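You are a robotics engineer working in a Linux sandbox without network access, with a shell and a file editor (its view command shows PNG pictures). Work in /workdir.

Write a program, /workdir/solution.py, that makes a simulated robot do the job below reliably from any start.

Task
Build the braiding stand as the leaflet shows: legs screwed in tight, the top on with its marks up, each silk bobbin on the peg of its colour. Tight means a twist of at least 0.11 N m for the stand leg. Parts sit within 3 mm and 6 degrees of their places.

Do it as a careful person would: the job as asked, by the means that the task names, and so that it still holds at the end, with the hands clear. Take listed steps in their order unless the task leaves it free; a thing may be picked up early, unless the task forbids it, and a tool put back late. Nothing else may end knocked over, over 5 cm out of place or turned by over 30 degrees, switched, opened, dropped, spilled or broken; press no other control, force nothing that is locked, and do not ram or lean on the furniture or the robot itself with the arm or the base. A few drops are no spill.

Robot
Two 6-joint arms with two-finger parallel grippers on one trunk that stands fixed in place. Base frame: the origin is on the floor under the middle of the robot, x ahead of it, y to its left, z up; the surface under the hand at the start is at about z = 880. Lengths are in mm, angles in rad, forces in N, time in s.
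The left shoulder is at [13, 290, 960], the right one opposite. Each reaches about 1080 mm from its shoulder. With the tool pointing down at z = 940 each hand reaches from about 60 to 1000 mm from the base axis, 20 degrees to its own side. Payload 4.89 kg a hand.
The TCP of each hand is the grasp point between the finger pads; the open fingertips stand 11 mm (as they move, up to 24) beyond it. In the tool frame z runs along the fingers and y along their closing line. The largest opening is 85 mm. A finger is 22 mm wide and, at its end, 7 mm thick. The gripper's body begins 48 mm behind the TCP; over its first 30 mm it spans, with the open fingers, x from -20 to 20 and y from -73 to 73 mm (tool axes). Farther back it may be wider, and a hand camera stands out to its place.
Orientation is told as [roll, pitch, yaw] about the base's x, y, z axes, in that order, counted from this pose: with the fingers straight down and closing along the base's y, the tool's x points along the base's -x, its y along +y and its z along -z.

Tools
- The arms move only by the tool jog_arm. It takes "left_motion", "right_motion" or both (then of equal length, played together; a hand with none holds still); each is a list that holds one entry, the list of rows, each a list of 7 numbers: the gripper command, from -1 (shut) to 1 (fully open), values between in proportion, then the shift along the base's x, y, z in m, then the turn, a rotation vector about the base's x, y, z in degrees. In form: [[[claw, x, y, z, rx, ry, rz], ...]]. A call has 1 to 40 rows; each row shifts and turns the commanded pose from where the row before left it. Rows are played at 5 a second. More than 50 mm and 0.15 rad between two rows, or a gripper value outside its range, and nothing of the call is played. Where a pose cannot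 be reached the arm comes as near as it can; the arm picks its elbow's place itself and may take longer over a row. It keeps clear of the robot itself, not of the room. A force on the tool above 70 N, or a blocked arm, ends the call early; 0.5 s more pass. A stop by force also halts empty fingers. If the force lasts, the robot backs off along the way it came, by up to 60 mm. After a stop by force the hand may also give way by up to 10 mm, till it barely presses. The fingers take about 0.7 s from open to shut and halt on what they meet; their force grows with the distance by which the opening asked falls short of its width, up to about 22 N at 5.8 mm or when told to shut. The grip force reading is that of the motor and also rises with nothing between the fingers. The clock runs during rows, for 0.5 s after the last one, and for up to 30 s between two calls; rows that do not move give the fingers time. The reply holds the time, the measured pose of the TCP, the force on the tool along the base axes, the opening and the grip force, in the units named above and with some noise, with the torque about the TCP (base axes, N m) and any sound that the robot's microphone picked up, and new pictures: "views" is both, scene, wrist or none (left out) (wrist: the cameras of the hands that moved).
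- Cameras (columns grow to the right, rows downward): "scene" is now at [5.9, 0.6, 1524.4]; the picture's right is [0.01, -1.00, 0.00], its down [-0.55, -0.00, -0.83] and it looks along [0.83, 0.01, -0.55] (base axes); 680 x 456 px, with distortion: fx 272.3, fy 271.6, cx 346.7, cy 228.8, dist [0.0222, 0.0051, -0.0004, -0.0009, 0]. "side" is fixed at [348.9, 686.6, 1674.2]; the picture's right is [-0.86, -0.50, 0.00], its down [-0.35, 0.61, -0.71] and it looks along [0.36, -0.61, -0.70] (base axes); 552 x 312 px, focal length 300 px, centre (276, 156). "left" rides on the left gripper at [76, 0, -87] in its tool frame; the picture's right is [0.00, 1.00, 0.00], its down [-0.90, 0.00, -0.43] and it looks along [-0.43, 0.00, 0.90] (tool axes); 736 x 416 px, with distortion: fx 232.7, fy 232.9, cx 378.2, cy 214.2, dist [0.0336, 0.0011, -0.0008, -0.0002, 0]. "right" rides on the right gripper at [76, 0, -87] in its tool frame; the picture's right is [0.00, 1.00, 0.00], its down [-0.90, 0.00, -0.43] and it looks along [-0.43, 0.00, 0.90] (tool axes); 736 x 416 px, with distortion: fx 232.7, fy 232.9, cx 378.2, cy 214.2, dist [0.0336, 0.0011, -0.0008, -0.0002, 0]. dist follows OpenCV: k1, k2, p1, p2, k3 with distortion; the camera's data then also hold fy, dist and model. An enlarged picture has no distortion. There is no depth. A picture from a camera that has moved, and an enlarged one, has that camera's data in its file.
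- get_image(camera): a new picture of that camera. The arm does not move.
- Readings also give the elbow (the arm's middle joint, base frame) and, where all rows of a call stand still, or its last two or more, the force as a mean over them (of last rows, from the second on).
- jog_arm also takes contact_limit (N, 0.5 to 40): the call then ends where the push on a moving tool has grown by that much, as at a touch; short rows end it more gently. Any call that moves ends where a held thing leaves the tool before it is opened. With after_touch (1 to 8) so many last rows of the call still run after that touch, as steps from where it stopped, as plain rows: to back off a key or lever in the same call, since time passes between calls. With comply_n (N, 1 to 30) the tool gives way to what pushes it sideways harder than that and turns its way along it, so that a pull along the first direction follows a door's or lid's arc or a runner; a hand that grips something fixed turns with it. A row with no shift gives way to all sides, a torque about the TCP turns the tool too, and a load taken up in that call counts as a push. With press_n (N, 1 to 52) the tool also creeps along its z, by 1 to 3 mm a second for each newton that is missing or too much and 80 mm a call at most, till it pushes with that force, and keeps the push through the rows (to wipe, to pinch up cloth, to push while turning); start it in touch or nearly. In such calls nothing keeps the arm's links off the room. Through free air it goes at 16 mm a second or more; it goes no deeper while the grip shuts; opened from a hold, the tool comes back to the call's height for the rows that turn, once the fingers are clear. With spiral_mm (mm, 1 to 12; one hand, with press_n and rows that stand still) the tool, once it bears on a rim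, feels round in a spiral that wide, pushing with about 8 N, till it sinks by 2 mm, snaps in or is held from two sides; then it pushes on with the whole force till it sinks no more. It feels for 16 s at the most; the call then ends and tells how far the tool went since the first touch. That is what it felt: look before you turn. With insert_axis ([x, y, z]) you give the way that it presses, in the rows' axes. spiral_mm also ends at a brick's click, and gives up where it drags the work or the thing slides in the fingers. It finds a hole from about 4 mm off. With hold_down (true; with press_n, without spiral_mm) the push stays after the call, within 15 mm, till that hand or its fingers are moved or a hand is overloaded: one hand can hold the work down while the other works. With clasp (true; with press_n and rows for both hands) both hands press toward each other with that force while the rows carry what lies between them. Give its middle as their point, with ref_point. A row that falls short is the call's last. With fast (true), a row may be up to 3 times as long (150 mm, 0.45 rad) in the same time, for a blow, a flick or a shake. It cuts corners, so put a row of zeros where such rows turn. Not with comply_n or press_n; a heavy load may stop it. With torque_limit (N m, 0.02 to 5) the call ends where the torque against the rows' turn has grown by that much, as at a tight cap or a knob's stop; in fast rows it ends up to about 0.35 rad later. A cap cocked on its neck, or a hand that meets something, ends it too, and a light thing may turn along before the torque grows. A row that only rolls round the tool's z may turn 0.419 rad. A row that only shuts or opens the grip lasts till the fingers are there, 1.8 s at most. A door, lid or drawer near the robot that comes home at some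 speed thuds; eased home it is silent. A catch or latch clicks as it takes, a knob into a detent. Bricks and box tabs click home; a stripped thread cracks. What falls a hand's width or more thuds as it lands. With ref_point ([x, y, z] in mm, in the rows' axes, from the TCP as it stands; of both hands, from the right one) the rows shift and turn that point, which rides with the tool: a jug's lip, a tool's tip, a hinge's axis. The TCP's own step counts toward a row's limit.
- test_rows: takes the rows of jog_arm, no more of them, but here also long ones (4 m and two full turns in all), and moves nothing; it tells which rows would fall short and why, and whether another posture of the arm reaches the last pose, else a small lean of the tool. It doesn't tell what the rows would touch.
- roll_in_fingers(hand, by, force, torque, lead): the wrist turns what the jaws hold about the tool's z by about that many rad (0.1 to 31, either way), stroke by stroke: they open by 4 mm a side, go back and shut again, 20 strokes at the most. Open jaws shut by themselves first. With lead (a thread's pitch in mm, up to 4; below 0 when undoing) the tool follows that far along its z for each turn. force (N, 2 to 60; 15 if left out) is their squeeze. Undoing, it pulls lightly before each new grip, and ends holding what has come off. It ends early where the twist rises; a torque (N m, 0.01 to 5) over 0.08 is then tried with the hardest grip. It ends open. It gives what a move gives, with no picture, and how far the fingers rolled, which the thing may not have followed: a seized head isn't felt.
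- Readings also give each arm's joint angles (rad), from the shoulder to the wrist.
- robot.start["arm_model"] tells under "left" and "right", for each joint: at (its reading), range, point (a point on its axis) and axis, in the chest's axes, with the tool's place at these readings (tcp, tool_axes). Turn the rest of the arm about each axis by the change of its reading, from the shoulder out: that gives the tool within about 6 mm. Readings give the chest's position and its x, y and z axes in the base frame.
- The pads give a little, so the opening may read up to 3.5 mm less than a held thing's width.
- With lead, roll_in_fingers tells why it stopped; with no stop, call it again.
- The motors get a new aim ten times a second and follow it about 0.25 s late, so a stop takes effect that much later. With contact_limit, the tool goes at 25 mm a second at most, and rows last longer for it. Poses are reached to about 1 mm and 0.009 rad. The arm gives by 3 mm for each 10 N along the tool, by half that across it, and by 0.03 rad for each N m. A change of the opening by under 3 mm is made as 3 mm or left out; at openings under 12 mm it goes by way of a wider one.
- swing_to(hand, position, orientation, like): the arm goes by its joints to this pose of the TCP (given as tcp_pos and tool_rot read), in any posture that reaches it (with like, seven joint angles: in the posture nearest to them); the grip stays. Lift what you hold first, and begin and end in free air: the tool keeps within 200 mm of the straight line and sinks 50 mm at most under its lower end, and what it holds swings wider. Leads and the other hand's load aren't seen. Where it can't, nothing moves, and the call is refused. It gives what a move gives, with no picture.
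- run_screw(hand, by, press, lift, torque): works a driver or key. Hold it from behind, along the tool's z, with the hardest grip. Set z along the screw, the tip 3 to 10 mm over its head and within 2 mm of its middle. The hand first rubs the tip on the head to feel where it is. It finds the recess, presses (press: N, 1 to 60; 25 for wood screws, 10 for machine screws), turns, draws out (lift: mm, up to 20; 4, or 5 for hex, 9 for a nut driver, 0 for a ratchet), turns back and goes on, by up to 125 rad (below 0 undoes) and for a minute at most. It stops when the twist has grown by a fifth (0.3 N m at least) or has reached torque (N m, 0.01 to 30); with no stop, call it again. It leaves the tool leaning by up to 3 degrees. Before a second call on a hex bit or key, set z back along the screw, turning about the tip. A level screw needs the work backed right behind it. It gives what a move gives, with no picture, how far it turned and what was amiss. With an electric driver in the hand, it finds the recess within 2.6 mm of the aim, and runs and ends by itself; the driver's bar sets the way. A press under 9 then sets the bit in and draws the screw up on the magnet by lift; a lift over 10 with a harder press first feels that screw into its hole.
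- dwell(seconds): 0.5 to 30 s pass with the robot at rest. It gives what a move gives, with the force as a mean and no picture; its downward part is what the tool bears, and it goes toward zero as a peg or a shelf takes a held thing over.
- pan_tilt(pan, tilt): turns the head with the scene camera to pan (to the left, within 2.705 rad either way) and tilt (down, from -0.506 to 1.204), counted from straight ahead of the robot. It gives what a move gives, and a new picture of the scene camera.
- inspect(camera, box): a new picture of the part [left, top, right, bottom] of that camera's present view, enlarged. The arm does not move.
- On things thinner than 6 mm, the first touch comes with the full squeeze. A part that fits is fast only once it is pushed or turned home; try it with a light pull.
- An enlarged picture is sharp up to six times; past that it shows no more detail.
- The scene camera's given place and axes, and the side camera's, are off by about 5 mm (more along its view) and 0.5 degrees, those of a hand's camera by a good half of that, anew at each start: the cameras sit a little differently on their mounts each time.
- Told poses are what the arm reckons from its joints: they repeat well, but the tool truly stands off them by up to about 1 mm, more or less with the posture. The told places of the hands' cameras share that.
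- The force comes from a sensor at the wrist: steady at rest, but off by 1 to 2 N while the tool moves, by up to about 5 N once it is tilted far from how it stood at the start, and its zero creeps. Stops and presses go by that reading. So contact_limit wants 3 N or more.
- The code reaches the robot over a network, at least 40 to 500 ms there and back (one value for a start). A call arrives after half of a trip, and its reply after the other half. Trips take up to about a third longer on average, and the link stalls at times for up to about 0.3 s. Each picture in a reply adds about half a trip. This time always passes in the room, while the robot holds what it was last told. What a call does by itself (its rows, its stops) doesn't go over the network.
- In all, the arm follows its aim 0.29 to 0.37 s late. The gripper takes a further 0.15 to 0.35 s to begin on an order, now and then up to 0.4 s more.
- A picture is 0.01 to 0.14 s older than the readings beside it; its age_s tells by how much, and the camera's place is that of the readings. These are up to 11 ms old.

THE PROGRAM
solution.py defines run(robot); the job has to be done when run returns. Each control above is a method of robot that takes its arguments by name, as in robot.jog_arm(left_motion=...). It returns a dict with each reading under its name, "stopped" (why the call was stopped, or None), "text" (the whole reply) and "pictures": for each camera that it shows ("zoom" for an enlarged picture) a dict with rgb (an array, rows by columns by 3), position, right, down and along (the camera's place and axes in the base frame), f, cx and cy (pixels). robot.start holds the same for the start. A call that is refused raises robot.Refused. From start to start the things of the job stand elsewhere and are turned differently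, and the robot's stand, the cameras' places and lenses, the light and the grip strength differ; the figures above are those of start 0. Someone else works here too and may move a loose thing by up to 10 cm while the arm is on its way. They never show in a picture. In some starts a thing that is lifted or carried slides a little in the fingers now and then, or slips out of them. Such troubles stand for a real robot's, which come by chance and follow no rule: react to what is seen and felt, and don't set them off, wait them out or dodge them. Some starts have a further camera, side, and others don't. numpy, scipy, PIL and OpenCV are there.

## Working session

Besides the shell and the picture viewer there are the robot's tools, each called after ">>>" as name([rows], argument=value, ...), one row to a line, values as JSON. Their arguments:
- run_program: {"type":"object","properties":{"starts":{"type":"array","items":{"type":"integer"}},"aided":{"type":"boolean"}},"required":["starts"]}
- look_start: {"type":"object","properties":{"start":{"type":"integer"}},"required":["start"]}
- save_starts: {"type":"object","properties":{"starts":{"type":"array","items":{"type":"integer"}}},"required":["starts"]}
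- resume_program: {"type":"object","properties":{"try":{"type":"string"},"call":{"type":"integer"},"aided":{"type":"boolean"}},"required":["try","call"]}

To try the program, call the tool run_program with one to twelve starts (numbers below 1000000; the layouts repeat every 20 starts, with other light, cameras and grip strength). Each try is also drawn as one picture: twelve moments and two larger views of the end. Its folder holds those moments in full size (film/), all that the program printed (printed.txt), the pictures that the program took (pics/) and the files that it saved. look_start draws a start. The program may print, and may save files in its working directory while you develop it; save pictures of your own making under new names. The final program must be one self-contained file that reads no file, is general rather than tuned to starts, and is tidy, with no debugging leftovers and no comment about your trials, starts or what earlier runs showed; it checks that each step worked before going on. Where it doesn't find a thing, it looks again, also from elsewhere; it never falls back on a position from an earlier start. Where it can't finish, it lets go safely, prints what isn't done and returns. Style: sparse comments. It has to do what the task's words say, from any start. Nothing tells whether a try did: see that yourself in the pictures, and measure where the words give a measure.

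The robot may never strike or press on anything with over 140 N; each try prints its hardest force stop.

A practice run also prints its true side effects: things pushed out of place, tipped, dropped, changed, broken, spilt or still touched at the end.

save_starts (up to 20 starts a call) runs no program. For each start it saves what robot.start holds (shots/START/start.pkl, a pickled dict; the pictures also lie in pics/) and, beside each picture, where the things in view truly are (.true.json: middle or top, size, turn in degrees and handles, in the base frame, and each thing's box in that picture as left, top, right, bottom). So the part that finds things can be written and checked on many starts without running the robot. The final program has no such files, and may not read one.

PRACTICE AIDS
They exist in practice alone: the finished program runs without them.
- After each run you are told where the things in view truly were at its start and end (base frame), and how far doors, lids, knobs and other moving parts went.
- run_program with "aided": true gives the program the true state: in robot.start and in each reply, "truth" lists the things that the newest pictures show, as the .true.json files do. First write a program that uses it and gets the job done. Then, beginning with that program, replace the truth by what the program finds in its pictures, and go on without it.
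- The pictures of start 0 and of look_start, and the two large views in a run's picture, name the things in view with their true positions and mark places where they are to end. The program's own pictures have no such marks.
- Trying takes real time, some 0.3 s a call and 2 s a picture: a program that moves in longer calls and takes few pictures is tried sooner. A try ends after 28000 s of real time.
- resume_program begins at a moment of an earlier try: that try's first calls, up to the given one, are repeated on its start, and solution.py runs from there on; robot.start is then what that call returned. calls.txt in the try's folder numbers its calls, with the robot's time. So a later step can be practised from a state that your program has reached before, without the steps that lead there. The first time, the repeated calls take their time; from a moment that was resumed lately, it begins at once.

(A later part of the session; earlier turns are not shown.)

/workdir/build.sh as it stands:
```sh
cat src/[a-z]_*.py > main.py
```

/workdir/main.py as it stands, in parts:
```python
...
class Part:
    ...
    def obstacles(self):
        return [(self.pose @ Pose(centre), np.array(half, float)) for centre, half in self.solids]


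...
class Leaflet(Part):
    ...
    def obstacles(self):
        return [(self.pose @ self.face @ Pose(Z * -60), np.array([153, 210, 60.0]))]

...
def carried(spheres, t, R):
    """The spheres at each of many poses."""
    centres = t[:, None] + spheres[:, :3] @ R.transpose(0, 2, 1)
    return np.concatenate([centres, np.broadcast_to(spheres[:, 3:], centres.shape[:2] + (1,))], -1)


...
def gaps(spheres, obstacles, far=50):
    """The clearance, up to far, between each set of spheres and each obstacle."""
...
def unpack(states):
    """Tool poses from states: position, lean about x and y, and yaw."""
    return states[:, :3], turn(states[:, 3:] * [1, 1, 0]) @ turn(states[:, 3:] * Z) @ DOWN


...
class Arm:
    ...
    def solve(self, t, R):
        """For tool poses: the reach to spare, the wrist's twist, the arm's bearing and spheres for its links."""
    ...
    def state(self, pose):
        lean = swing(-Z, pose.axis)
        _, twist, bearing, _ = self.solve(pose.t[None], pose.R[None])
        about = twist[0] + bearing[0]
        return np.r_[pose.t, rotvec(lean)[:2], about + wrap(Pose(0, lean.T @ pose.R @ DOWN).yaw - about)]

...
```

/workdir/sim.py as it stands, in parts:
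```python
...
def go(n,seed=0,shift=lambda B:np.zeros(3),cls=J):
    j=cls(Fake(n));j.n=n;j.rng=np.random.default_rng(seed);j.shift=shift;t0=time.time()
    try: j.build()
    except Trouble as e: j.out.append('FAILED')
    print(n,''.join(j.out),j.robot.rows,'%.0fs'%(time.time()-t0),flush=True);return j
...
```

```bash
cd /workdir; cat src/e_hand.py src/f_bench.py
```

```text
# ---------------------------------------------------------------- hands

class Trouble(Exception):
    """Something went wrong that a new attempt may mend."""


class Hand:
    """pose is where the tool is and aim where it was told to be; grip is the pose of its load in the tool frame."""

    def __init__(self, robot, name):
        start = robot.start
        self.robot, self.name = robot, name
        self.arm = Arm(np.add(start['chest position'], start['arm_model'][name]['point'][0]))
        self.camera = Camera(robot, name)
        self.load = self.grip = None
        self.read(start)
        self.aim, self.opening = self.pose, self.width
        self.eye = self.pose.inv() @ camera_pose(start['pictures'][name])
        self.rest = Pose([330, 520 * self.arm.side, 1200], DOWN)

    def read(self, reply):
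        self.width = reply[self.name + '_grip_width']
        self.force, self.torque = (np.array(reply[self.name + key]) for key in ('_force', '_torque'))
        R = Rotation.from_euler('xyz', reply[self.name + '_tool_rot']).as_matrix() @ DOWN
        self.stand(Pose(reply[self.name + '_tcp_pos'], R))

    def stand(self, pose):
        self.pose = pose
        if self.load:
            self.load.pose = pose @ self.grip

    def hold(self, part):
        self.load, self.grip = part, self.pose.inv() @ part.pose

    def play(self, poses, **limits):
        """Goes through the poses, one to a row, and tells why it stopped early, if it did."""
        claw = np.clip(self.opening / 42.5 - 1, -1, 1)
        rows = [[float(v) for v in (claw, *(b.t - a.t) / 1000, *np.degrees(rotvec(b.R @ a.R.T)))]
                for a, b in zip([self.aim, *poses], poses)]
        self.aim, stopped = poses[-1], None
        while rows and not stopped:
            reply = self.robot.jog_arm(**{self.name + '_motion': [rows[:40]]}, **limits)
            rows, stopped = rows[40:], reply['stopped']
            self.read(reply)
        if stopped or length(self.pose.t - self.aim.t) > 5:
            self.aim = self.pose
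        if self.load and self.width < 12:
            part, self.load = self.load, None
            part.lose()
            raise Trouble(f'the {part.name} slipped out of the fingers')
        return stopped

    def line(self, start, goal, stride):
        change = rotvec(goal.R @ start.R.T)
        rows = int(max(length(goal.t - start.t) / stride, length(change) / 0.1)) + 1
        return [Pose(start.t + (goal.t - start.t) * k / rows, turn(change * k / rows) @ start.R)
                for k in range(1, rows + 1)]

    def slide(self, goal, stride=15):
        return self.play(self.line(self.aim, goal, stride))

    def lower(self, goal, force, beyond=0):
        """Comes straight down to goal, or a little beyond, unless something is in the way.
        Gives the height that is left."""
        above = goal + Z * (self.aim.t[2] - goal.t[2])
        last = goal + Z * min(8, above.t[2] - goal.t[2])
        self.play(self.line(self.aim, above, 4) + self.line(above, last, 5) + self.line(last, goal + -Z * beyond, 3),
                  contact_limit=force)
        return self.pose.t[2] - goal.t[2]

    def fingers(self, opening):
        self.opening = opening
        return self.play([self.aim] * 2)

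    def look(self, points=None, margin=0):
        """A view from the hand's camera with the gripper left out; enlarged, if points are given."""
        view = self.camera.wide() if points is None else self.camera.close(self.pose @ self.eye, points, margin)
        self.stand(view.told @ self.eye.inv())
        return view.without(placed(hand_balls(self.width), self.pose))


# ---------------------------------------------------------------- the work place

class Bench:
    """Knows where things are, finds them again and moves the hands among them."""

    def __init__(self, robot):
        self.robot = robot
        self.hands = [Hand(robot, 'left'), Hand(robot, 'right')]
        self.scene = Camera(robot, 'scene')
        self.scene_eye = camera_pose(robot.start['pictures']['scene'])
        self.base, self.board, self.leaflet, self.top = Base(), Board(), Leaflet(), Top()
        self.legs = [Leg() for _ in Base.holes]
        self.bobbins = [Bobbin(colour) for colour in SILKS]
        self.loose = [*self.legs, self.top, *self.bobbins]

    @property
    def mat(self):
        return self.board.pose.t[2] if self.board.pose else 892.0

    def floor(self, point):
        """The height of what lies under a point."""
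        for part, half in ((self.base, [70, 130]), (self.board, [148, 441])):
            if part.pose and (np.abs(part.pose.local(point)[:2]) < half).all():
                return part.pose.t[2]
        return self.mat - Board.thickness

    def holder(self, part):
        return next((hand for hand in self.hands if hand.load is part), None)

    def obstacles(self, but=None):
        table = Pose([1000, 0, self.mat - Board.thickness - 50]), np.array([700, 1200, 50.0])
        return [table] + [solid for part in (self.board, self.leaflet, self.base, *self.loose)
                          if part.pose and part is not but and not self.holder(part) for solid in part.obstacles()]

    def clutter(self):
        """Beside and behind the board lie things that aren't known."""
        zones = [([0, 760, 0], [500, 300, 90.0]), ([0, -760, 0], [500, 300, 150.0]), ([470, 0, 0], [300, 500, 70.0])]
        return [(self.board.pose @ Pose(centre), np.array(half)) for centre, half in zones] if self.board.pose else []

    # moving

    def move(self, hand, goal, opening=None):
        for other in self.hands:
            if other is not hand and goal is not hand.rest:
                self.park(other)
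        if opening is not None:
            hand.opening = opening
        spheres = hand_balls(max(hand.width, hand.opening))
        if hand.load:
            spheres = np.r_[spheres, placed(hand.load.balls, hand.grip)]
        if length(goal.t - hand.aim.t) < 0.5 and length(rotvec(goal.R @ hand.aim.R.T)) < 0.005:
            poses = [goal]
        else:
            poses = hand.arm.route(hand.aim, goal, spheres, self.obstacles() + self.clutter(), bool(hand.load))
        if not poses:
            raise Trouble(f'no free way for the {hand.name} hand')
        stopped = hand.play(poses)
        if stopped or length(hand.pose.t - goal.t) > 5:
            raise Trouble(f'the {hand.name} hand fell short: {stopped}')

    def park(self, hand):
        if length(hand.aim.t - hand.rest.t) > 5:
            self.move(hand, hand.rest)

    def point_camera(self, hand, target, R, distance):
        """Brings the hand's camera to look at target, if the hand fits there."""
        pose = Pose(target - R @ (hand.eye.t + distance * np.array([-0.17, 0, 0.985])), R)
        spheres = hand_balls(max(hand.width, hand.opening) + 0) + [0, 0, 0, 15]
        if np.isinf(hand.arm.strain(pose.t[None], R[None], spheres, self.obstacles(), [], 0)[0]):
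            return False
        self.move(hand, pose)
        return True

    # seeing

    def unblocked(self, view, part, near=True):
        """The view without the other parts that may stand in front of this one."""
        spheres = np.concatenate([placed(other.balls, other.pose) for other in self.loose
                                  if other.pose and other is not part] + [np.zeros((0, 4))])
        if near and len(part.balls):
            lowest = part.pose(part.balls[:, :3])[:, 2].min() - 5
            within = length(spheres[:, :3] - view.eye.t) < length(part.centre - view.eye.t) + part.radius / 2
            spheres = spheres[within & (spheres[:, 2] > lowest)]
        return view.without(spheres)

    def refit(self, part, views, doubt, frame=None, tries=8):
        """Corrects the part's pose from these views; False if it isn't seen near there."""
        pose, score = locate([self.unblocked(view, part) for view in views], part, part.pose, doubt, frame, tries)
        if score >= part.enough:
            self.put(part, pose)
        return score >= part.enough

    def put(self, part, pose):
        part.pose = pose
        hand = self.holder(part)
        if hand:
            hand.hold(part)
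        if part is self.base:
            for other in self.loose:
                if other.seat:
                    other.pose = pose @ other.seat

    def seek(self, part, views):
        """Searches these views for a lost part."""
        fits = []
        for view in views:
            view = self.unblocked(view, part, near=False)
            for pose in detect(view, part, self.mat):
                centre = pose(part.middle)
                if self.leaflet.pose and self.leaflet.hides(view.eye.t, centre):
                    continue
                if part is self.base:
                    fits.append(locate([view], part, pose, spread(10, 2, 0, 0.15), tries=3))
                    continue
                ray = centre - view.eye.t
                pose += ray / ray[2] * (self.floor(centre) - self.mat)
                if pose.tilt < 0.1:
                    fits.append(locate([view], part, pose, spread(6, 2), tries=3))
                pose, score = locate([view], part, pose, spread(7, 7, 0.2, 0.2), tries=3)
                fits.append((pose, score - 0.06))
        pose, score = max(fits, key=lambda fit: fit[1], default=(None, 0))
        if score >= part.evident:
            self.put(part, pose)
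        return score >= part.evident

    def tile(self, point):
        return self.scene.close(self.scene_eye, point, 170)

    def turn_head(self, point):
        offset = point - self.scene_eye.t
        reply = self.robot.pan_tilt(pan=float(np.arctan2(offset[1], offset[0])),
                                    tilt=float(np.arctan2(-offset[2], length(offset[:2]))))
        self.scene_eye = camera_pose(reply['pictures']['scene'])

    def outlooks(self, near):
        """Views of the table from one place after another, those close to near first."""
        for hand in self.hands:
            self.park(hand)
        spots = sorted((np.array([x, y, self.mat + 20]) for x in (450, 740) for y in (-450, -180, 90, 360, 630)),
                       key=lambda spot: length(spot - near))
        yield self.tile(near)
        for spot in spots:
            yield self.tile(spot)
        for spot in [near] + spots:
            hand = self.hands[int(spot[1] < 60)]
            for yaw, lean in ((0, -25), (1.6 * hand.arm.side, -10), (0, 10), (0, -45)):
                if self.point_camera(hand, spot * [1, 1, 0] + Z * self.mat, (level(0, yaw) @ slant(0, lean)).R, 380):
                    yield hand.look()
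                    break

    def find(self, part):
        if not any(self.seek(part, [view]) for view in self.outlooks(part.last_seen)):
            raise Trouble(f'the {part.name} is nowhere to be seen')

    def sight(self, hand, part):
        """Measures a part that is expected before this hand's camera; one that isn't there is searched for."""
        view = hand.look(part.pose(part.balls[:, :3]), 25)
        if part.pose.tilt < 0.08 and self.refit(part, [view], spread(5, 2.5, part.wobble)):
            return
        if not self.refit(part, [view], spread(7, 7, 0.15, 0.15), tries=12):
            part.lose()
            if not self.seek(part, [hand.look()]):
                self.find(part)

    def sight_base(self, hand, views):
        if not any(self.refit(self.base, views, doubt) for doubt in (spread(3, 0.7, 0, 0.02), spread(12, 1, 0, 0.12))):
            self.base.lose()
            if not self.seek(self.base, [hand.look()]):
                self.find(self.base)

    def sight_load(self, hand):
        """Measures how the load sits in the fingers now."""
        part = hand.load
        views = [hand.look(part.pose(part.balls[:, :3]), 18)]
        if self.refit(part, views, np.array([1.5, 1, 2, 0.01, 0.02, part.twisting]), hand.pose):
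            return views
        views.append(hand.look())
        if not self.refit(part, views, np.array([6, 2, 18, 0.04, 0.2, 5 * part.twisting]), hand.pose, 24):
            raise Trouble(f'the {part.name} is not seen in the fingers')
        return views

    # the first look

    def calibrate(self, hand):
        """Finds how the hand's camera sits, from the base as seen from three sides."""
        side, views = hand.arm.side, []
        for choices in ([(0, -15, 260), (0, -30, 280)], [(-1.75, 25, 230), (-1.75, 0, 260), (-1.75, -20, 280)],
                        [(0.5, 0, 230), (0.5, -20, 260)]):
            if any(self.point_camera(hand, self.base.pose.t, (level(0, side * yaw) @ slant(0, lean)).R, distance)
                   for yaw, lean, distance in choices):
                views.append(self.unblocked(hand.look(self.base.pose.t, 125), self.base))
        fits = [locate([view], self.base, self.base.pose, spread(8, 5, 0, 0.03), tries=3) for view in views]
        if len(fits) < 2 or min(score for _, score in fits) < 0.5:
            raise Trouble(f'the {hand.name} camera does not see the base')
        guess = Pose(np.mean([pose.t for pose, _ in fits], 0), fits[0][0].R)
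        doubt, frame = spread(8, 5, 0, 0.03), Pose(guess.t)
        change, support = match_edges(views, self.base, guess, doubt, frame, np.zeros(6), (8, 6, 4, 2, 1, 0.6),
                                      hand.camera.mount, spread(4, 4, 0.01, 0.01))
        if support < 0.6:
            hand.camera.mount[:] = 0
            raise Trouble(f'the views of the {hand.name} camera do not agree')
        self.put(self.base, Pose(*nudged(guess, frame, change)))

    def map_out(self, tiles, whole):
        """Places the board and the leaflet, and the parts that show at once."""
        base, board, leaflet = self.base, self.board, self.leaflet
        guess = board.pose or level(base.pose.t + [50, 30, 0])
        guess += Z * (base.pose.t[2] - Base.thickness - guess.t[2])
        board.pose = locate(tiles + whole, board, guess, spread(8 if board.pose else 60, 0.2, 0, 0.06), tries=4)[0]
        leaflet.pose = locate(tiles + whole, leaflet, board.pose @ Pose([164, -150, -Board.thickness]),
                              np.array([3, 70, 0.5, 0, 0, 0.01]), tries=4)[0]
        for leg, slot in zip(self.legs, Board.slots):
            leg.pose = board.pose @ Pose(slot)
        for part in (self.top, *self.bobbins):
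            if not (part.pose and self.refit(part, tiles, spread(6, 3, 0.15 * (part.pose.tilt > 0.1), 0.1), tries=4)):
                part.lose()
                self.seek(part, tiles)

    def survey(self):
        for hand in self.hands:
            self.park(hand)
        self.turn_head(np.array([650, 80, 900.0]))
        whole = [self.scene.wide()]
        self.base.lose()
        if not self.seek(self.base, whole):
            self.find(self.base)
        tiles = [self.tile(self.base.pose.t + [100, y, 30]) for y in (300, 0, -300)]
        self.refit(self.base, tiles, spread(5, 2, 0, 0.05), tries=3)
        self.map_out(tiles, whole)
        rough = self.base.pose
        for hand in self.hands:
            self.calibrate(hand)
        offset = self.base.pose.t - rough.t
        if length(offset) > 25:
            raise Trouble('the base has moved')
        self.scene.mount[:3] += offset @ self.scene_eye.R
        for view in tiles + whole:
            view.correct(self.scene.mount)
        match_edges(tiles + whole, self.base, self.base.pose, spread(0.3, 0.3), self.base.pose, np.zeros(6),
                    (4, 2.5, 1.5, 1), self.scene.mount, spread(4, 6, 0.01, 0.01))
        for part in (self.board, self.top, *self.bobbins):
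            if part.pose:
                part.pose += offset
        self.map_out(tiles, whole)
```

```bash
cd /workdir; cat src/g_job.py; cat src/sim.py 2>/dev/null || cat sim.py
```

```text
# ---------------------------------------------------------------- the job

def seats_at(point, n=24):
    return [level(point, yaw) for yaw in circle(n)]


def squared(pose):
    """A round part's pose turned about its axis so that its y is level."""
    across = np.cross(Z, pose.axis)
    if length(across) < 0.3:
        return pose
    return Pose(pose.t, np.transpose([np.cross(unit(across), pose.axis), unit(across), pose.axis]))


def apart(a, b):
    """Roughly how far a hand's parts lie apart in two poses."""
    return length(a.t - b.t) + 60 * length(rotvec(a.R @ b.R.T))


class Job(Bench):

    # choosing

    def place_costs(self, hand, part, t, R, spheres, goals):
        """For tool poses in the part's frame and for each goal: the cost of setting down, and the wrist's twist."""
        t = np.concatenate([goal(t) for goal in goals])
        R = np.concatenate([goal.R @ R for goal in goals])
        _, first, back = np.unique(np.round(np.c_[t * 3, R.reshape(-1, 9) * 200] + 0.123), axis=0,
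                                   return_index=True, return_inverse=True)
        cost = hand.arm.strain(t[first], R[first], spheres, self.obstacles(part), self.clutter(), part.hover)
        twist = hand.arm.solve(t[first], R[first])[1]
        if isinstance(part, Leg):
            cost += 3 * np.clip(-0.3 - twist, 0, None)
        return (values[back.ravel()].reshape(len(goals), -1) for values in (cost, twist))

    def best_grasp(self, part, goals, kinds=None, source=None):
        """The hand, grasps and tool pose that best take the part to one of the goals; None if there are none."""
        source = source or part.pose
        source = source if part is self.top else squared(source)
        best, least = None, np.inf
        for hand in self.hands:
            for grasps in kinds or part.grasps:
                spheres = np.r_[hand_balls(grasps.opening), hand_balls(grasps.width)]
                t, R = source(grasps.t), source.R @ grasps.R
                twist = hand.arm.solve(t, R)[1]
                cost = hand.arm.strain(t, R, spheres, self.obstacles(part), self.clutter(), part.rise) + grasps.costs
                cost += 0.3 * np.abs(twist - hand.arm.twist(hand.aim)) + length(t - hand.aim.t) / 300
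                cost += 8 * np.abs(R[:, 2, 1])
                fit = np.flatnonzero(cost < least)
                if len(fit):
                    more, twists = self.place_costs(hand, part, grasps.t[fit], grasps.R[fit], spheres, goals)
                    total = cost[fit] + (more + 0.3 * np.abs(twists - twist[fit])).min(0)
                    if total.min() < least:
                        k, least = fit[total.argmin()], total.min()
                        best = hand, grasps, Pose(t[k], R[k])
        return best

    def best_seat(self, hand, host, seats):
        tool = hand.grip.inv()
        spheres = np.r_[hand_balls(hand.width), hand_balls(hand.width + 12)]
        cost, twist = self.place_costs(hand, hand.load, tool.t[None], tool.R[None], spheres,
                                       [host.pose @ seat for seat in seats])
        total = (cost + np.abs(twist - hand.arm.twist(hand.aim)))[:, 0]
        return seats[total.argmin()] if np.isfinite(total.min()) else None

    def possible(self, part, host, seats):
        hand = self.holder(part)
        return self.best_seat(hand, host, seats) if hand else self.best_grasp(part, [host.pose @ s for s in seats])

    def lay_bys(self, part):
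        """Free places where the part can be set down to be taken anew, the nearest first."""
        if isinstance(part, Leg):
            places = [(self.base, Pose(hole + Z * Leg.loose_height)) for hole in Base.holes]
            places += [(self.board, Pose(slot)) for slot in Board.slots]
        else:
            upright = part is self.top or abs(part.pose.axis[2]) > 0.7
            R, height = part.rests[0 if upright else 1]
            places = [(self.board, Pose([x, y, height] - R @ part.middle, R))
                      for x in range(-90, 100, 45) for y in range(-260, 360, 45)]
        others = [solid for other in (self.base, *self.loose) if other.pose and other is not part
                  and not (isinstance(part, Leg) and other is self.base) for solid in other.obstacles()]
        for host, seat in sorted(places, key=lambda place: length(place[0].pose(place[1].t) - part.pose.t)):
            pose = host.pose @ seat
            if length(pose.t - part.pose.t) > 20 and gaps(placed(part.balls, pose)[None], others).min() > 25:
                seats = [Pose(seat.t, turn(Z * yaw) @ seat.R) for yaw in circle(24)]
                yield host, seats + [s @ end for s in seats for end in part.ends[1:]]

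    # handling

    def pick(self, part, goals, kinds=None):
        for _ in range(6):
            choice = self.best_grasp(part, goals, kinds)
            if not choice:
                raise Trouble(f'no hand can take the {part.name} where it is')
            hand, grasps, tool = choice
            self.move(hand, tool + Z * part.rise, grasps.opening)
            before = part.pose
            self.sight(hand, part)
            change = swing(before.axis, part.pose.axis)
            tool = Pose(part.centre + change @ (tool.t - before(part.middle)), change @ tool.R)
            turned = abs(wrap(part.pose.yaw - before.yaw, np.pi / 2)) if part is self.top else 0
            if apart(tool + Z * part.rise, hand.aim) < 9 and turned < 0.1:
                break
        else:
            raise Trouble(f'the {part.name} does not stay where it is seen')
        if hand.lower(tool, 6) > 4:
            raise Trouble(f'something is in the way of the fingers at the {part.name}')
        before = part.centre
        view = hand.look(part.pose(part.balls[:, :3]), 15)
        if not self.refit(part, [view], spread(2, 2, 0.02, 0.02), tries=3) or length(part.centre - before) > 5:
            raise Trouble(f'the {part.name} has moved')
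        hand.fingers(0)
        if abs(hand.width + 1 - grasps.width) > 4:
            hand.fingers(grasps.opening)
            raise Trouble(f'the fingers missed the {part.name}')
        part.seat, part.opening = None, grasps.opening
        hand.hold(part)
        return hand

    def sight_legs(self, hand, tool):
        """Looks at the legs' ends from beside the place where the top is to go, for it hides them there."""
        aside = np.sign(hand.grip.t[1]) * (abs(hand.grip.t[1]) + 90)
        pose = tool @ Pose([-55, aside, 0])
        if hand.arm.solve(pose.t[None], pose.R[None])[0][0] < 10:
            return False
        self.move(hand, pose)
        tenons = Tenons()
        view = hand.look(self.base.pose(Base.holes + tenons.middle), 22).without(placed(Top.balls, self.top.pose))
        pose, score = locate([view], tenons, self.base.pose, spread(3, 1, 0, 0.02))
        if score >= tenons.enough:
            self.put(self.base, pose)
        return score >= tenons.enough

    def set_down(self, hand, host, seats):
        """Brings the load into one of the seats of the base or the board, and keeps hold of it."""
        part, misses = hand.load, 0
        for _ in range(8):
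            seat = self.best_seat(hand, host, seats)
            if not seat:
                raise Trouble(f'the {part.name} is held so that it cannot be set down')
            above = host.pose @ seat @ hand.grip.inv() + Z * part.hover
            known = part is self.top and host is self.base and self.sight_legs(hand, above)
            self.move(hand, host.pose @ seat @ hand.grip.inv() + Z * part.hover)
            self.sight_load(hand)
            if host is self.base and not known:
                self.sight_base(hand, [hand.look(host.pose(seat.t * [1, 1, 0]), 100)])
            elif host is self.board and isinstance(part, Leg):
                self.refit(host, [hand.look(host.pose(seat.t), 100)], spread(3, 0.5, 0, 0.005))
            tool = host.pose @ seat @ hand.grip.inv()
            if apart(tool + Z * part.hover, hand.aim) > 8:
                continue
            tool += np.r_[heading(2.4 * misses)[:2] * min(1.2, 0.6 * max(misses - 1, 0)), 0]
            if abs(hand.lower(tool, part.force, 3)) < 2.5 or host is self.board:
                return seat
            misses += 1
            hand.slide(tool + Z * part.hover)
        raise Trouble(f'the {part.name} does not go into its place')

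    def carry(self, part, host, seats):
        hand = self.holder(part)
        if not hand:
            hand = self.pick(part, [host.pose @ seat for seat in seats])
            hand.slide(hand.aim + Z * part.hover, 10)
            self.sight_load(hand)
        return hand, self.set_down(hand, host, seats)

    def let_go(self, hand, part):
        hand.load = None
        hand.fingers(part.opening)
        hand.slide(hand.aim + Z * part.rise, 20)

    def bring(self, part, seats):
        """Carries the part to one of the base's seats, by way of a new grasp where one won't do."""
        if not self.possible(part, self.base, seats):
            goals = [self.base.pose @ seat for seat in seats]
            for host, interim in self.lay_bys(part):
                if self.best_grasp(part, goals, None, host.pose @ interim[0]) and self.possible(part, host, interim):
                    self.let_go(self.carry(part, host, interim)[0], part)
                    break
            else:
                raise Trouble(f'no hand can bring the {part.name} to its place')
        return self.carry(part, self.base, seats)

    # the legs

    def stroke(self, hand, leg, hole, angle, step):
        """Turns the gripped leg clockwise under a light push; True if the twist stopped it."""
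        centre, angles = self.base.pose(hole), [0.0]
        while angles[-1] < angle - 0.01:
            slow = leg.screwed + angles[-1] + step > Leg.travel - 2
            angles.append(min(angle, angles[-1] + (0.11 if slow else step)))
        start, before = Pose(-centre) @ hand.aim, hand.arm.twist(hand.pose)
        stopped = hand.play([level(centre - Z * (1.5 + a * Leg.lead), -a) @ start for a in angles[:40]],
                            torque_limit=0.17)
        leg.screwed += before - hand.arm.twist(hand.pose)
        leg.seat = Pose(hole + Z * max(0, Leg.loose_height - leg.screwed * Leg.lead))
        leg.pose = self.base.pose @ leg.seat
        return bool(stopped)

    def screw(self, hand, leg, hole):
        hand.load, idle = None, hand.torque[2]
        self.stroke(hand, leg, hole, min(hand.arm.twist(hand.aim) + TWIST, 3), 0.14)
        while leg.screwed < Leg.travel + 9:
            hand.fingers(33)
            idle = hand.torque[2]
            twist = hand.arm.twist(hand.aim)
            back = min(TWIST - twist, max(Leg.travel + 2.5 - leg.screwed, 2) - TWIST - twist)
            upright = Pose(leg.pose(Leg.in_line[0].t[0]), swing(hand.aim.axis, -Z) @ hand.aim.R)
            rows = int(abs(back) / 0.41) + 1
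            hand.play(hand.line(hand.aim, upright, 10)
                      + [Pose(upright.t, turn(Z * back * k / rows) @ upright.R) for k in range(1, rows + 1)])
            hand.fingers(0)
            if abs(hand.width - 23.5) > 4:
                leg.lose()
                raise Trouble('the leg has left the fingers')
            stopped = self.stroke(hand, leg, hole, hand.arm.twist(hand.aim) + TWIST, 0.41)
            if stopped and abs(hand.torque[2] - idle) > 0.14:
                return
        leg.screwed = 0.0
        hand.hold(leg)
        raise Trouble('the leg does not take the thread')

    def fit_leg(self, hole):
        seats = seats_at(hole + Z * Leg.loose_height)
        spot = self.base.pose(hole)
        leg = min((leg for leg in self.legs if not leg.done),
                  key=lambda leg: (not self.holder(leg), length(leg.pose.t - spot) > 10, leg.pose.tilt < 0.2,
                                   length(leg.pose.t - spot)))
        hand = None
        if self.holder(leg) or length(leg.pose.t - spot) > 10 or leg.pose.tilt > 0.2:
            hand, seat = self.bring(leg, seats)
            leg.screwed = 0.0
            if hand.grip.axis[2] > -0.99:
                self.let_go(hand, leg)
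                hand = None
        hand = hand or self.pick(leg, [self.base.pose @ seat for seat in seats], Leg.in_line)
        self.screw(hand, leg, hole)
        self.let_go(hand, leg)
        views = [hand.look(leg.pose(leg.balls[:, :3]), 25), hand.look(spot, 100)]
        leg.seat = None
        self.sight_base(hand, views[1:])
        if not self.refit(leg, views, spread(2, 3, 0.01)) or not self.sits(leg, Pose(hole), 2):
            raise Trouble('the leg is not down on the base')
        self.fix(leg, Pose(hole))

    # the top and the bobbins

    def sits(self, part, seat, tolerance=2.5):
        pose = self.base.pose @ seat
        return length(part.centre - pose(part.middle)) < tolerance and abs(part.pose.axis @ pose.axis) > 0.997

    def fix(self, part, seat):
        part.seat, part.pose, part.done = seat, self.base.pose @ seat, True

    def fit(self, part, seats):
        if self.holder(part) or not self.sits(part, seats[0], 6):
            hand, seat = self.bring(part, seats)
            self.let_go(hand, part)
            self.sight_base(hand, [hand.look(self.base.pose(seat.t * [1, 1, 0]), 100)])
            self.sight(hand, part)
            if not self.sits(part, seat):
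                raise Trouble(f'the {part.name} does not sit in its place')
        self.fix(part, min(seats, key=lambda seat: apart(self.base.pose @ seat, part.pose)))

    # the whole

    def retreat(self):
        """After trouble: an empty hand opens, and a hand that is low goes up."""
        for hand in self.hands:
            if not hand.load and hand.opening < 40:
                hand.fingers(max(44, hand.width + 14))
            if hand.aim.t[2] < 1110 and gaps(placed(hand_balls(hand.width), hand.aim)[None], self.obstacles()).min() < 14:
                hand.slide(hand.aim + Z * 60)

    def persist(self, step, *arguments, attempts=6):
        for attempt in range(attempts):
            try:
                if attempt:
                    self.retreat()
                for part in (self.base, *self.loose) if self.surveyed else ():
                    if not part.pose and (attempt < 2 or part in arguments or isinstance(part, (Base, Leg))):
                        self.find(part)
                return step(*arguments)
            except (Trouble, self.robot.Refused) as trouble:
                reason = trouble
                self.note(trouble)
        raise Trouble(reason)

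    def note(self, trouble):
        print('Trying again:', trouble)

    def build(self):
        self.surveyed = False
        self.persist(self.survey, attempts=3)
        self.surveyed = True
        rack = self.base.pose.local(self.board.pose(Board.rack))
        for hole in sorted(Base.holes, key=lambda hole: -length(hole - rack)):
            self.persist(self.fit_leg, hole)
        self.persist(self.fit, self.top, seats_at(Z * 168.0, 4))
        for bobbin in sorted(self.bobbins, key=lambda bobbin: bobbin.pose.t[0] if bobbin.pose else np.inf):
            seats = [seat @ end for end in Bobbin.ends for seat in seats_at(Base.pegs[bobbin.colour] + Z * 20)]
            self.persist(self.fit, bobbin, seats)
        for hand in self.hands:
            self.park(hand)


def run(robot):
    job = Job(robot)
    try:
        job.build()
    except Trouble as trouble:
        print('Stopped:', trouble)
    left = [part.name for part in job.loose if not part.done]
    print('Not in place: ' + ', '.join(left) if left else 'The stand is built.')
# offline planning test: a fake robot that teleports, truth instead of vision
from main import *
import pickle,json,glob,time,sys
np.set_printoptions(precision=2,suppress=True,linewidth=200)
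class Fake:
    class Refused(Exception): pass
    def __init__(s,n):
        s.start=pickle.load(open(f'shots/{n}/start.pkl','rb'));s.r=dict(s.start);s.rows=0
    def jog_arm(s,contact_limit=None,torque_limit=None,**kw):
        (k,rows),=kw.items();n=k[:-7];r=s.r
        t=np.array(r[n+'_tcp_pos']);R=Rotation.from_euler('xyz',r[n+'_tool_rot']).as_matrix();r['stopped']=None
        assert 1<=len(rows[0])<=40
        for w in rows[0]:
            w=np.array(w);rv=np.radians(w[4:]);assert length(w[1:4])<=.05 and (length(rv)<=.15 or length(rv)<.419 and abs(unit(rv)@R[:,2])>.9999),w
            t=t+w[1:4]*1000;R=turn(rv)@R;s.rows+=1
        r[n+'_tcp_pos']=t;r[n+'_tool_rot']=Rotation.from_matrix(R).as_euler('xyz');r[n+'_grip_width']=(w[0]+1)*42.5 or s.w
        r[n+'_torque']=[0,0,0]
        if torque_limit and s.leg.screwed>20: r['stopped']='torque';r[n+'_torque']=[0,0,.2]
        return r
class J(Job):
    def survey(s):
        for h in s.hands: s.park(h)
        T=json.load(open(glob.glob(f'shots/{s.n}/pics/*scene.true.json')[0]));T=T['things'] if isinstance(T,dict) else T
        l=max([t for t in T if t['name']=='stand leg'],key=lambda x:x['centre'][1])['centre'];B=np.array([l[0]-168,l[1]+190,916.]);d=s.shift(B)
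        B=B+d;s.base.pose=Pose(B);s.board.pose=Pose(B+[68,0,-24]);s.leaflet.pose=Pose(B+[232,-143,-36])
        for leg,sl in zip(s.legs,Board.slots): leg.pose=s.board.pose@Pose(sl)
        t=[t for t in T if t['name']=='round stand top'][0];s.top.pose=level(t['centre']+Z*9+d,np.radians(t['yaw']))
        bs=[t for t in T if t['name']=='silk bobbin'];s.rng.shuffle(bs)
        for b,t in zip(s.bobbins,bs): b.pose=level(t['centre']+d) if t['tilt']<45 else level(t['centre']+d,np.radians(t['yaw']-90))@Pose(0,turn(Y*np.pi/2))
        s.out=[]
    def sight(s,*a): pass
    sight_base=sight_load=sight
    def refit(s,part,*a,**k):
        if isinstance(part,Leg) and part.screwed>20: part.pose=part.pose+Z*(916-part.pose.t[2])
        return True
    def sight_legs(s,*a): return True
    def best_grasp(s,part,*a,**k):
        r=Job.best_grasp(s,part,*a,**k)
        if r: s.robot.w=r[1].width;s.robot.leg=part
        return r
    def pick(s,part,*a):
        s.t0=time.time();h=Job.pick(s,part,*a);s.out.append('%s%s%d/%d'%(part.name[0].upper(),h.name[0],np.degrees(np.arccos(-h.pose.axis[2])),part.opening));return h
    def set_down(s,h,host,seats):
        r=Job.set_down(s,h,host,seats);s.out.append(('>%d '%np.degrees(np.arccos(-h.pose.axis[2]))) if host is s.base else '>board ');return r
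    def note(s,t): s.out.append('[%s]'%t)
def lower(self,goal,force,beyond=0):
    self.slide(goal);return 0
Hand.lower=lower;Hand.look=lambda *a:None
def go(n,seed=0,shift=lambda B:np.zeros(3),cls=J):
    j=cls(Fake(n));j.n=n;j.rng=np.random.default_rng(seed);j.shift=shift;t0=time.time()
    try: j.build()
    except Trouble as e: j.out.append('FAILED')
    print(n,''.join(j.out),j.robot.rows,'%.0fs'%(time.time()-t0),flush=True);return j
if __name__=='__main__':
    for n in map(int,sys.argv[1:]): go(n,n)
```

```bash
cd /workdir; sed -i 's/np.arccos(-h.pose.axis\[2\])/np.arccos(min(1,-h.pose.axis[2]))/g' sim.py; sh build.sh; (python3 sim.py 0 1 2 3 4 5 6 7 8 9 > v/s1.txt 2>&1 & python3 sim.py 10 11 12 13 14 15 16 17 18 19 > v/s2.txt 2>&1; wait); cat v/s1.txt v/s2.txt; cat lib0.py | head -80; cat dev.py | head -40
```

```text
0 Lr0/44>0 Lr0/44>0 Lr0/44>0 Lr0/44>0 Tl0/72>0 Yr21/54>21 Gr21/54>21 Br21/54[no free way for the right hand][no free way for the right hand][no free way for the right hand][no free way for the right hand][no free way for the right hand][no free way for the right hand]FAILED 1172 13s
1 Lr0/44>0 Lr0/44>0 Lr0/44>0 Lr0/44>0 Tl0/72>0 Bl22/54>21 Yl21/54>21 Rl21/54>21 Gl21/54[no free way for the left hand][no free way for the left hand][no free way for the left hand][no free way for the left hand][no free way for the left hand][no free way for the left hand]FAILED 1208 14s
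2 Lr0/44>0 Lr19/44>19 Ll0/44Lr0/44>0 Lr0/44>0 Tl0/72>0 Yl21/54>21 Gl21/54>21 [no free way for the left hand][no free way for the left hand][no free way for the left hand][no free way for the left hand][no free way for the left hand][no free way for the left hand]FAILED 1185 11s
3 Lr0/44>0 Lr0/44>0 Lr0/44>0 Lr0/44>0 Tl0/72>0 [no free way for the left hand][no free way for the left hand][no free way for the left hand][no free way for the left hand][no free way for the left hand][no free way for the left hand]FAILED 1048 10s
4 Lr0/44>0 Lr0/44>0 Lr0/44>0 Lr0/44>0 Tl0/72>0 Yr21/54>21 Rr22/54[no free way for the right hand][no free way for the right hand][no free way for the right hand][no free way for the right hand][no free way for the right hand][no free way for the right hand]FAILED 1113 11s
5 Lr0/44>0 Lr0/44>0 Lr0/44>0 Lr0/44>0 Tl0/72>0 Br21/54[no free way for the right hand][no free way for the right hand][no free way for the right hand][no free way for the right hand][no free way for the right hand][no free way for the right hand]FAILED 1080 10s
6 Lr0/44>0 Lr19/44>19 Ll0/44Lr0/44>0 Lr0/44>0 Tl0/72>0 Yl21/54>21 Bl21/54>21 Gl21/54[no free way for the left hand][no free way for the left hand][no free way for the left hand][no free way for the left hand][no free way for the left hand][no free way for the left hand]FAILED 1216 12s
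7 Lr0/44>0 Lr0/44>0 Lr0/44>0 Lr0/44>0 Tl0/72>0 Yl21/54>22 Gl21/54>21 [no free way for the left hand][no free way for the left hand][no free way for the left hand][no free way for the left hand][no free way for the left hand][no free way for the left hand]FAILED 1175 13s
8 Lr0/44>0 Lr0/44>0 Lr0/44>0 Lr0/44>0 Tl0/72>0 Gl21/54>21 Bl21/54>21 Yl21/54>21 Rl21/54>21  1269 4s
9 Lr0/44>0 Lr0/44>0 Lr0/44>0 Lr0/44>0 Tl0/72>0 Gr21/54>21 Yr21/54>21 Br21/54[no free way for the right hand][no free way for the right hand][no free way for the right hand][no free way for the right hand][no free way for the right hand][no free way for the right hand]FAILED 1186 11s
10 Lr0/44>0 Lr0/44>0 Lr0/44>0 Lr0/44>0 Tl0/72>0 Yl21/54>21 Gl21/54>21 [no free way for the left hand][no free way for the left hand][no free way for the left hand][no free way for the left hand][no free way for the left hand][no free way for the left hand]FAILED 1129 13s
11 Lr0/44>0 Lr0/44>0 Lr0/44>0 Lr0/44>0 Tl0/72>0 Bl22/54>21 Gr21/54>21 [no free way for the right hand][no free way for the right hand][no free way for the right hand][no free way for the right hand][no free way for the right hand][no free way for the right hand]FAILED 1146 12s
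12 Lr0/44>0 Lr0/44>0 Lr0/44>0 Lr0/44>0 Tl0/72>0 Bl21/54>21 Rl21/54>21 Yl21/54>21 [no free way for the left hand][no free way for the left hand][no free way for the left hand][no free way for the left hand][no free way for the left hand][no free way for the left hand]FAILED 1218 15s
13 Lr0/44>0 Lr0/44>0 Lr0/44>0 Lr0/44>0 Tl0/72>0 Gr21/54>21 Yr21/54>21 Rr21/54>21 [no free way for the right hand][no free way for the right hand][no free way for the right hand][no free way for the right hand][no free way for the right hand][no free way for the right hand]FAILED 1188 14s
14 Lr0/44>0 Lr0/44>0 Lr0/44>0 Lr0/44>0 Tr0/72>0 Rr21/54[no free way for the right hand][no free way for the right hand][no free way for the right hand][no free way for the right hand][no free way for the right hand][no free way for the right hand]FAILED 1050 13s
15 Lr0/44>0 Lr0/44>0 Lr0/44>0 Lr0/44>0 Tl0/72>0 Rl21/54>21 Bl21/54>21 Yl22/54[no free way for the left hand][no free way for the left hand][no free way for the left hand][no free way for the left hand][no free way for the left hand][no free way for the left hand]FAILED 1178 12s
16 Lr0/44>0 Lr0/44>0 Lr0/44>0 Lr0/44>0 Tl0/72>0 Rl21/54>21 [no free way for the left hand][no free way for the left hand][no free way for the left hand][no free way for the left hand][no free way for the left hand][no free way for the left hand]FAILED 1099 12s
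17 Lr0/44>0 Lr0/44>0 Lr0/44>0 Lr0/44>0 Tl0/72>0 Rl21/54>21 Yr21/54>21 [no free way for the right hand][no free way for the right hand][no free way for the right hand][no free way for the right hand][no free way for the right hand][no free way for the right hand]FAILED 1163 11s
18 Lr0/44>0 Lr0/44>0 Lr0/44>0 Lr0/44>0 Tl0/72>0 [no free way for the left hand][no free way for the left hand][no free way for the left hand][no free way for the left hand][no free way for the left hand][no free way for the left hand]FAILED 1054 31s
19 Lr0/44>0 Lr0/44>0 Lr0/44>0 Lr0/44>0 Tl0/72>0 [no free way for the left hand][no free way for the left hand][no free way for the left hand][no free way for the left hand][no free way for the left hand][no free way for the left hand]FAILED 1042 39s
import numpy as np, cv2, pickle
from scipy.spatial.transform import Rotation as Rot
np.set_printoptions(precision=2,suppress=True,linewidth=200)
R0=np.diag([-1.,1.,-1.])
def ori(yaw=0,pitch=0,roll=0):
    return Rot.from_euler('xyz',[roll,pitch,yaw],degrees=True).as_matrix()@R0
class Arm:
    def __init__(s,robot,name,st):
        s.robot=robot;s.name=name;s.claw=1.0;s.take(st);s.cp=s.pos.copy();s.cR=s.R.copy()
    def take(s,r):
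        n=s.name;s.r=r
        s.pos=np.array(r[n+'_tcp_pos'],float);s.R=Rot.from_euler('xyz',r[n+'_tool_rot']).as_matrix()@R0
        s.force=np.array(r[n+'_force']);s.torque=np.array(r[n+'_torque']);s.width=r[n+'_grip_width'];s.gf=r[n+'_grip_force']
        return r
    def jog(s,rows,**kw):
        r=s.take(s.robot.jog_arm(**{s.name+'_motion':[[[float(x) for x in r] for r in rows]]},**kw))
        for w in rows:
            s.cp=s.cp+np.array(w[1:4])*1000;s.cR=Rot.from_rotvec(w[4:],degrees=True).as_matrix()@s.cR
        if np.linalg.norm(s.cp-s.pos)>1.8 or r['stopped'] or set(kw)-{'views'}: s.sync()
        return r
    def sync(s):
        s.cp=s.pos.copy();s.cR=s.R.copy()
    def roll(s,**kw):
        r=s.take(s.robot.roll_in_fingers(hand=s.name,**kw));s.sync();s.claw=s.width/42.5-1;return r
    def go(s,p,R=None,step=40,hold=0,**kw):
        d=np.array(p,float)-s.cp
        rv=np.zeros(3) if R is None else Rot.from_matrix(R@s.cR.T).as_rotvec(degrees=True)
        n=max(1,int(np.ceil(max(np.linalg.norm(d)/step,np.linalg.norm(rv)/8))))
        rows=[[s.claw,*(d/n/1000),*(rv/n)]]*n+[[s.claw,0,0,0,0,0,0]]*hold
        while len(rows)>40:
            s.jog(rows[:40]);rows=rows[40:]
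        return s.jog(rows,**kw)
    def grip(s,w,**kw):
        s.claw=max(-1,min(1,w/42.5-1))
        return s.jog([[s.claw,0,0,0,0,0,0]]*3,**kw)
    def show(s,tag=''):
        ex=[l for l in s.r['text'].split('\n') if not l.startswith(('left_','right_','chest','head','clock','left joints','right joints'))]
        print(tag,s.r.get('clock'),s.pos,s.r[s.name+'_tool_rot'],'F',s.force,'T',s.torque,'w',s.width,s.gf,'stop',s.r['stopped'],ex)
def zoom_at(robot,cam,pic,P,half):
    d=np.array(P,float)-pic['position'];z=d@pic['along']
    u=pic['cx']+pic['f']*(d@pic['right'])/z;v=pic['cy']+pic['f']*(d@pic['down'])/z
    H,W=pic['rgb'].shape[:2]
    h=max(half*pic['f']/z,H/12);w=h*W/H
    u=min(max(u,w),W-w);v=min(max(v,h),H-h)
    return robot.inspect(camera=cam,box=[int(u-w),int(v-h),int(u+w),int(v+h)])
def tr(r,name):
    t=r.get('truth');t=t['things'] if isinstance(t,dict) else t
    return [(x['centre'],x['yaw'],x['tilt'],x['foot_top_z']) for x in t if x['name']==name]
import time
def lean(az,tilt,flip=False):
    Rz=Rot.from_euler('z',az-180,degrees=True).as_matrix()
    R=Rz@ori(pitch=-tilt)
    return R@np.diag([-1,-1,1]) if flip else R
class Logged:
    def __init__(s,robot):
        s.robot=robot;s.start=robot.start;s.Refused=robot.Refused;s.log=[];s.clock=0;s.n=0
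    def __getattr__(s,name):
        def call(**kw):
            t=time.time();r=getattr(s.robot,name)(**kw);dt=time.time()-t
            c=r.get('clock',s.clock);s.n+=1
            s.log.append(dict(n=s.n,name=name,kw=kw,real=dt,sim=c-s.clock,at=t,reply={k:(v if k!='pictures' else {a:{x:y for x,y in b.items() if x!='rgb'} for a,b in v.items()}) for k,v in r.items()}))
            s.clock=c
            pickle.dump(s.log,open('log.pkl','wb'))
            return r
        return call
import numpy as np, json, cv2
from PIL import Image
def load(f):
    f=f[:-4] if f.endswith('.png') else f
    d=json.load(open(f+'.json'))
    p={k:(np.array(v,float) if isinstance(v,list) else v) for k,v in d.items()}
    p['rgb']=np.array(Image.open(f+'.png').convert('RGB'))
    return p
def ray(p,u,v):
    K=np.array([[p['f'],0,p['cx']],[0,p.get('fy',p['f']),p['cy']],[0,0,1]])
    x,y=cv2.undistortPoints(np.array([[[u,v]]],float),K,p.get('dist',np.zeros(5)))[0,0]
    d=p['right']*x+p['down']*y+p['along']
    return d/np.linalg.norm(d)
def onz(p,u,v,z):
    d=ray(p,u,v); return p['position']+d*(z-p['position'][2])/d[2]
def tri(obs):
    A=np.zeros((3,3));b=np.zeros(3)
    for p,u,v in obs:
        d=ray(p,u,v);M=np.eye(3)-np.outer(d,d);A+=M;b+=M@p['position']
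    return np.linalg.solve(A,b)
```

```bash
cd /workdir; cat > t17.py <<'E'
from sim import *
import main
orig=Arm.route
def route(self,start,goal,spheres,obstacles,loaded):
    r=orig(self,start,goal,spheres,obstacles,loaded)
    if r is None:
        a,b=self.state(start),self.state(goal)
        t,R=unpack(np.array([a,b]));sp,tw,_,links=self.solve(t,R)
        g=gaps(np.concatenate([carried(spheres,t,R),links],1),obstacles)
        print('a',a,'b',b,'spare',sp,'twist',tw,'loaded',loaded);print(g)
        for k in np.flatnonzero(g.min(0)<50): print(k,obstacles[k][0].t,obstacles[k][1],g[:,k])
        sys.exit()
    return r
Arm.route=route
go(int(sys.argv[1]),int(sys.argv[1]))
E
for n in 0 3 18 5; do python3 t17.py $n; done
```

```text
a [780.75 -16.89 972.13   0.33  -0.19   1.05] b [635.75 120.89 996.13  -0.33  -0.19  -1.05] spare [142.76  63.48] twist [ 0.74 -1.76] loaded True
[[50.   48.   50.   50.   50.   50.   50.   50.   50.   50.   50.   50.   50.   50.   50.   50.   50.   39.99 50.   50.   50.   50.   50.   27.98]
 [50.   50.   50.   50.   48.   50.   22.83 50.   50.   39.69 46.69 31.82 38.82 50.   50.   50.   50.   14.2  50.   50.   50.   50.   50.   50.  ]]
1 [670.  15. 886.] [148. 441.   6.] [48. 50.]
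4 [602.  15. 904.] [ 70. 130.  12.] [50. 48.]
6 [638. 117. 929.] [ 4. 13.] [50.   22.83]
9 [565.  52. 991.] [12. 75.] [50.   39.69]
10 [565.  52. 994.] [ 5. 88.] [50.   46.69]
11 [639.  52. 991.] [12. 75.] [50.   31.82]
12 [639.  52. 994.] [ 5. 88.] [50.   38.82]
17 [ 602.   15. 1075.] [74.  9.] [39.99 14.2 ]
23 [1140.   15.  892.] [300. 500.  70.] [27.98 50.  ]
a [ 564.04  109.92 1126.5     0.      0.     -0.26] b [666.18  84.82 974.13   0.27   0.27   2.36] spare [189.46  89.08] twist [0.06 2.75] loaded False
[[50.   50.   50.   50.   50.   50.   50.   50.   50.   50.   45.05 50.   45.29 50.   50.   50.   50.   25.63 50.   50.   50.   50.   50.   50.   50.  ]
 [50.   50.   50.   50.   42.82 50.   50.   50.   50.   50.   50.   39.01 46.01 50.   50.   19.5  26.5  16.03 36.01 50.   50.   31.28 50.   50.   50.  ]]
4 [552.  65. 904.] [ 70. 130.  12.] [50.   42.82]
10 [515. 102. 994.] [ 5. 88.] [45.05 50.  ]
11 [589. 102. 991.] [12. 75.] [50.   39.01]
12 [589. 102. 994.] [ 5. 88.] [45.29 46.01]
15 [589.  28. 991.] [12. 75.] [50.  19.5]
16 [589.  28. 994.] [ 5. 88.] [50.  26.5]
17 [ 552.   65. 1075.] [74.  9.] [25.63 16.03]
18 [671. 159. 912.] [18. 20.] [50.   36.01]
21 [663.  88. 912.] [18. 20.] [50.   31.28]
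a [ 646.92    2.96 1126.5     0.      0.     -1.83] b [716.89  37.25 974.13  -0.19   0.33  -2.62] spare [85.01 66.58] twist [-1.4  -2.39] loaded False
[[50.   50.   50.   50.   50.   50.   50.   50.   50.   50.   50.   50.   45.05 50.   50.   50.   45.29 25.63 50.   50.   50.   50.   50.   50.   50.  ]
 [50.   50.   50.   50.   46.69 50.   50.   50.   50.   50.   50.   33.78 40.78 50.   50.   50.   50.   16.61 42.14 31.28 50.   50.   50.   50.   50.  ]]
4 [602.  15. 904.] [ 70. 130.  12.] [50.   46.69]
11 [639.  52. 991.] [12. 75.] [50.   33.78]
12 [639.  52. 994.] [ 5. 88.] [45.05 40.78]
16 [639. -22. 994.] [ 5. 88.] [45.29 50.  ]
17 [ 602.   15. 1075.] [74.  9.] [25.63 16.61]
18 [793.  -5. 912.] [18. 20.] [50.   42.14]
19 [713.  35. 912.] [18. 20.] [50.   31.28]
a [ 636.66 -281.84  972.13   -0.1    -0.37   -0.26] b [635.75 120.89 996.13  -0.33  -0.19  -1.05] spare [365.85  63.28] twist [-0.3  -1.76] loaded True
[[50.   48.   50.   50.   50.   50.   50.   50.   50.   50.   50.   50.   50.   50.   50.   50.   50.   50.   50.   50.   50.   50.   50.   50.  ]
 [50.   50.   50.   50.   48.   50.   22.83 50.   50.   39.69 46.69 31.82 38.82 50.   50.   50.   50.   14.2  50.   50.   50.   50.   50.   50.  ]]
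1 [670.  15. 886.] [148. 441.   6.] [48. 50.]
4 [602.  15. 904.] [ 70. 130.  12.] [50. 48.]
6 [638. 117. 929.] [ 4. 13.] [50.   22.83]
9 [565.  52. 991.] [12. 75.] [50.   39.69]
10 [565.  52. 994.] [ 5. 88.] [50.   46.69]
11 [639.  52. 991.] [12. 75.] [50.   31.82]
12 [639.  52. 994.] [ 5. 88.] [50.   38.82]
17 [ 602.   15. 1075.] [74.  9.] [50.  14.2]
```

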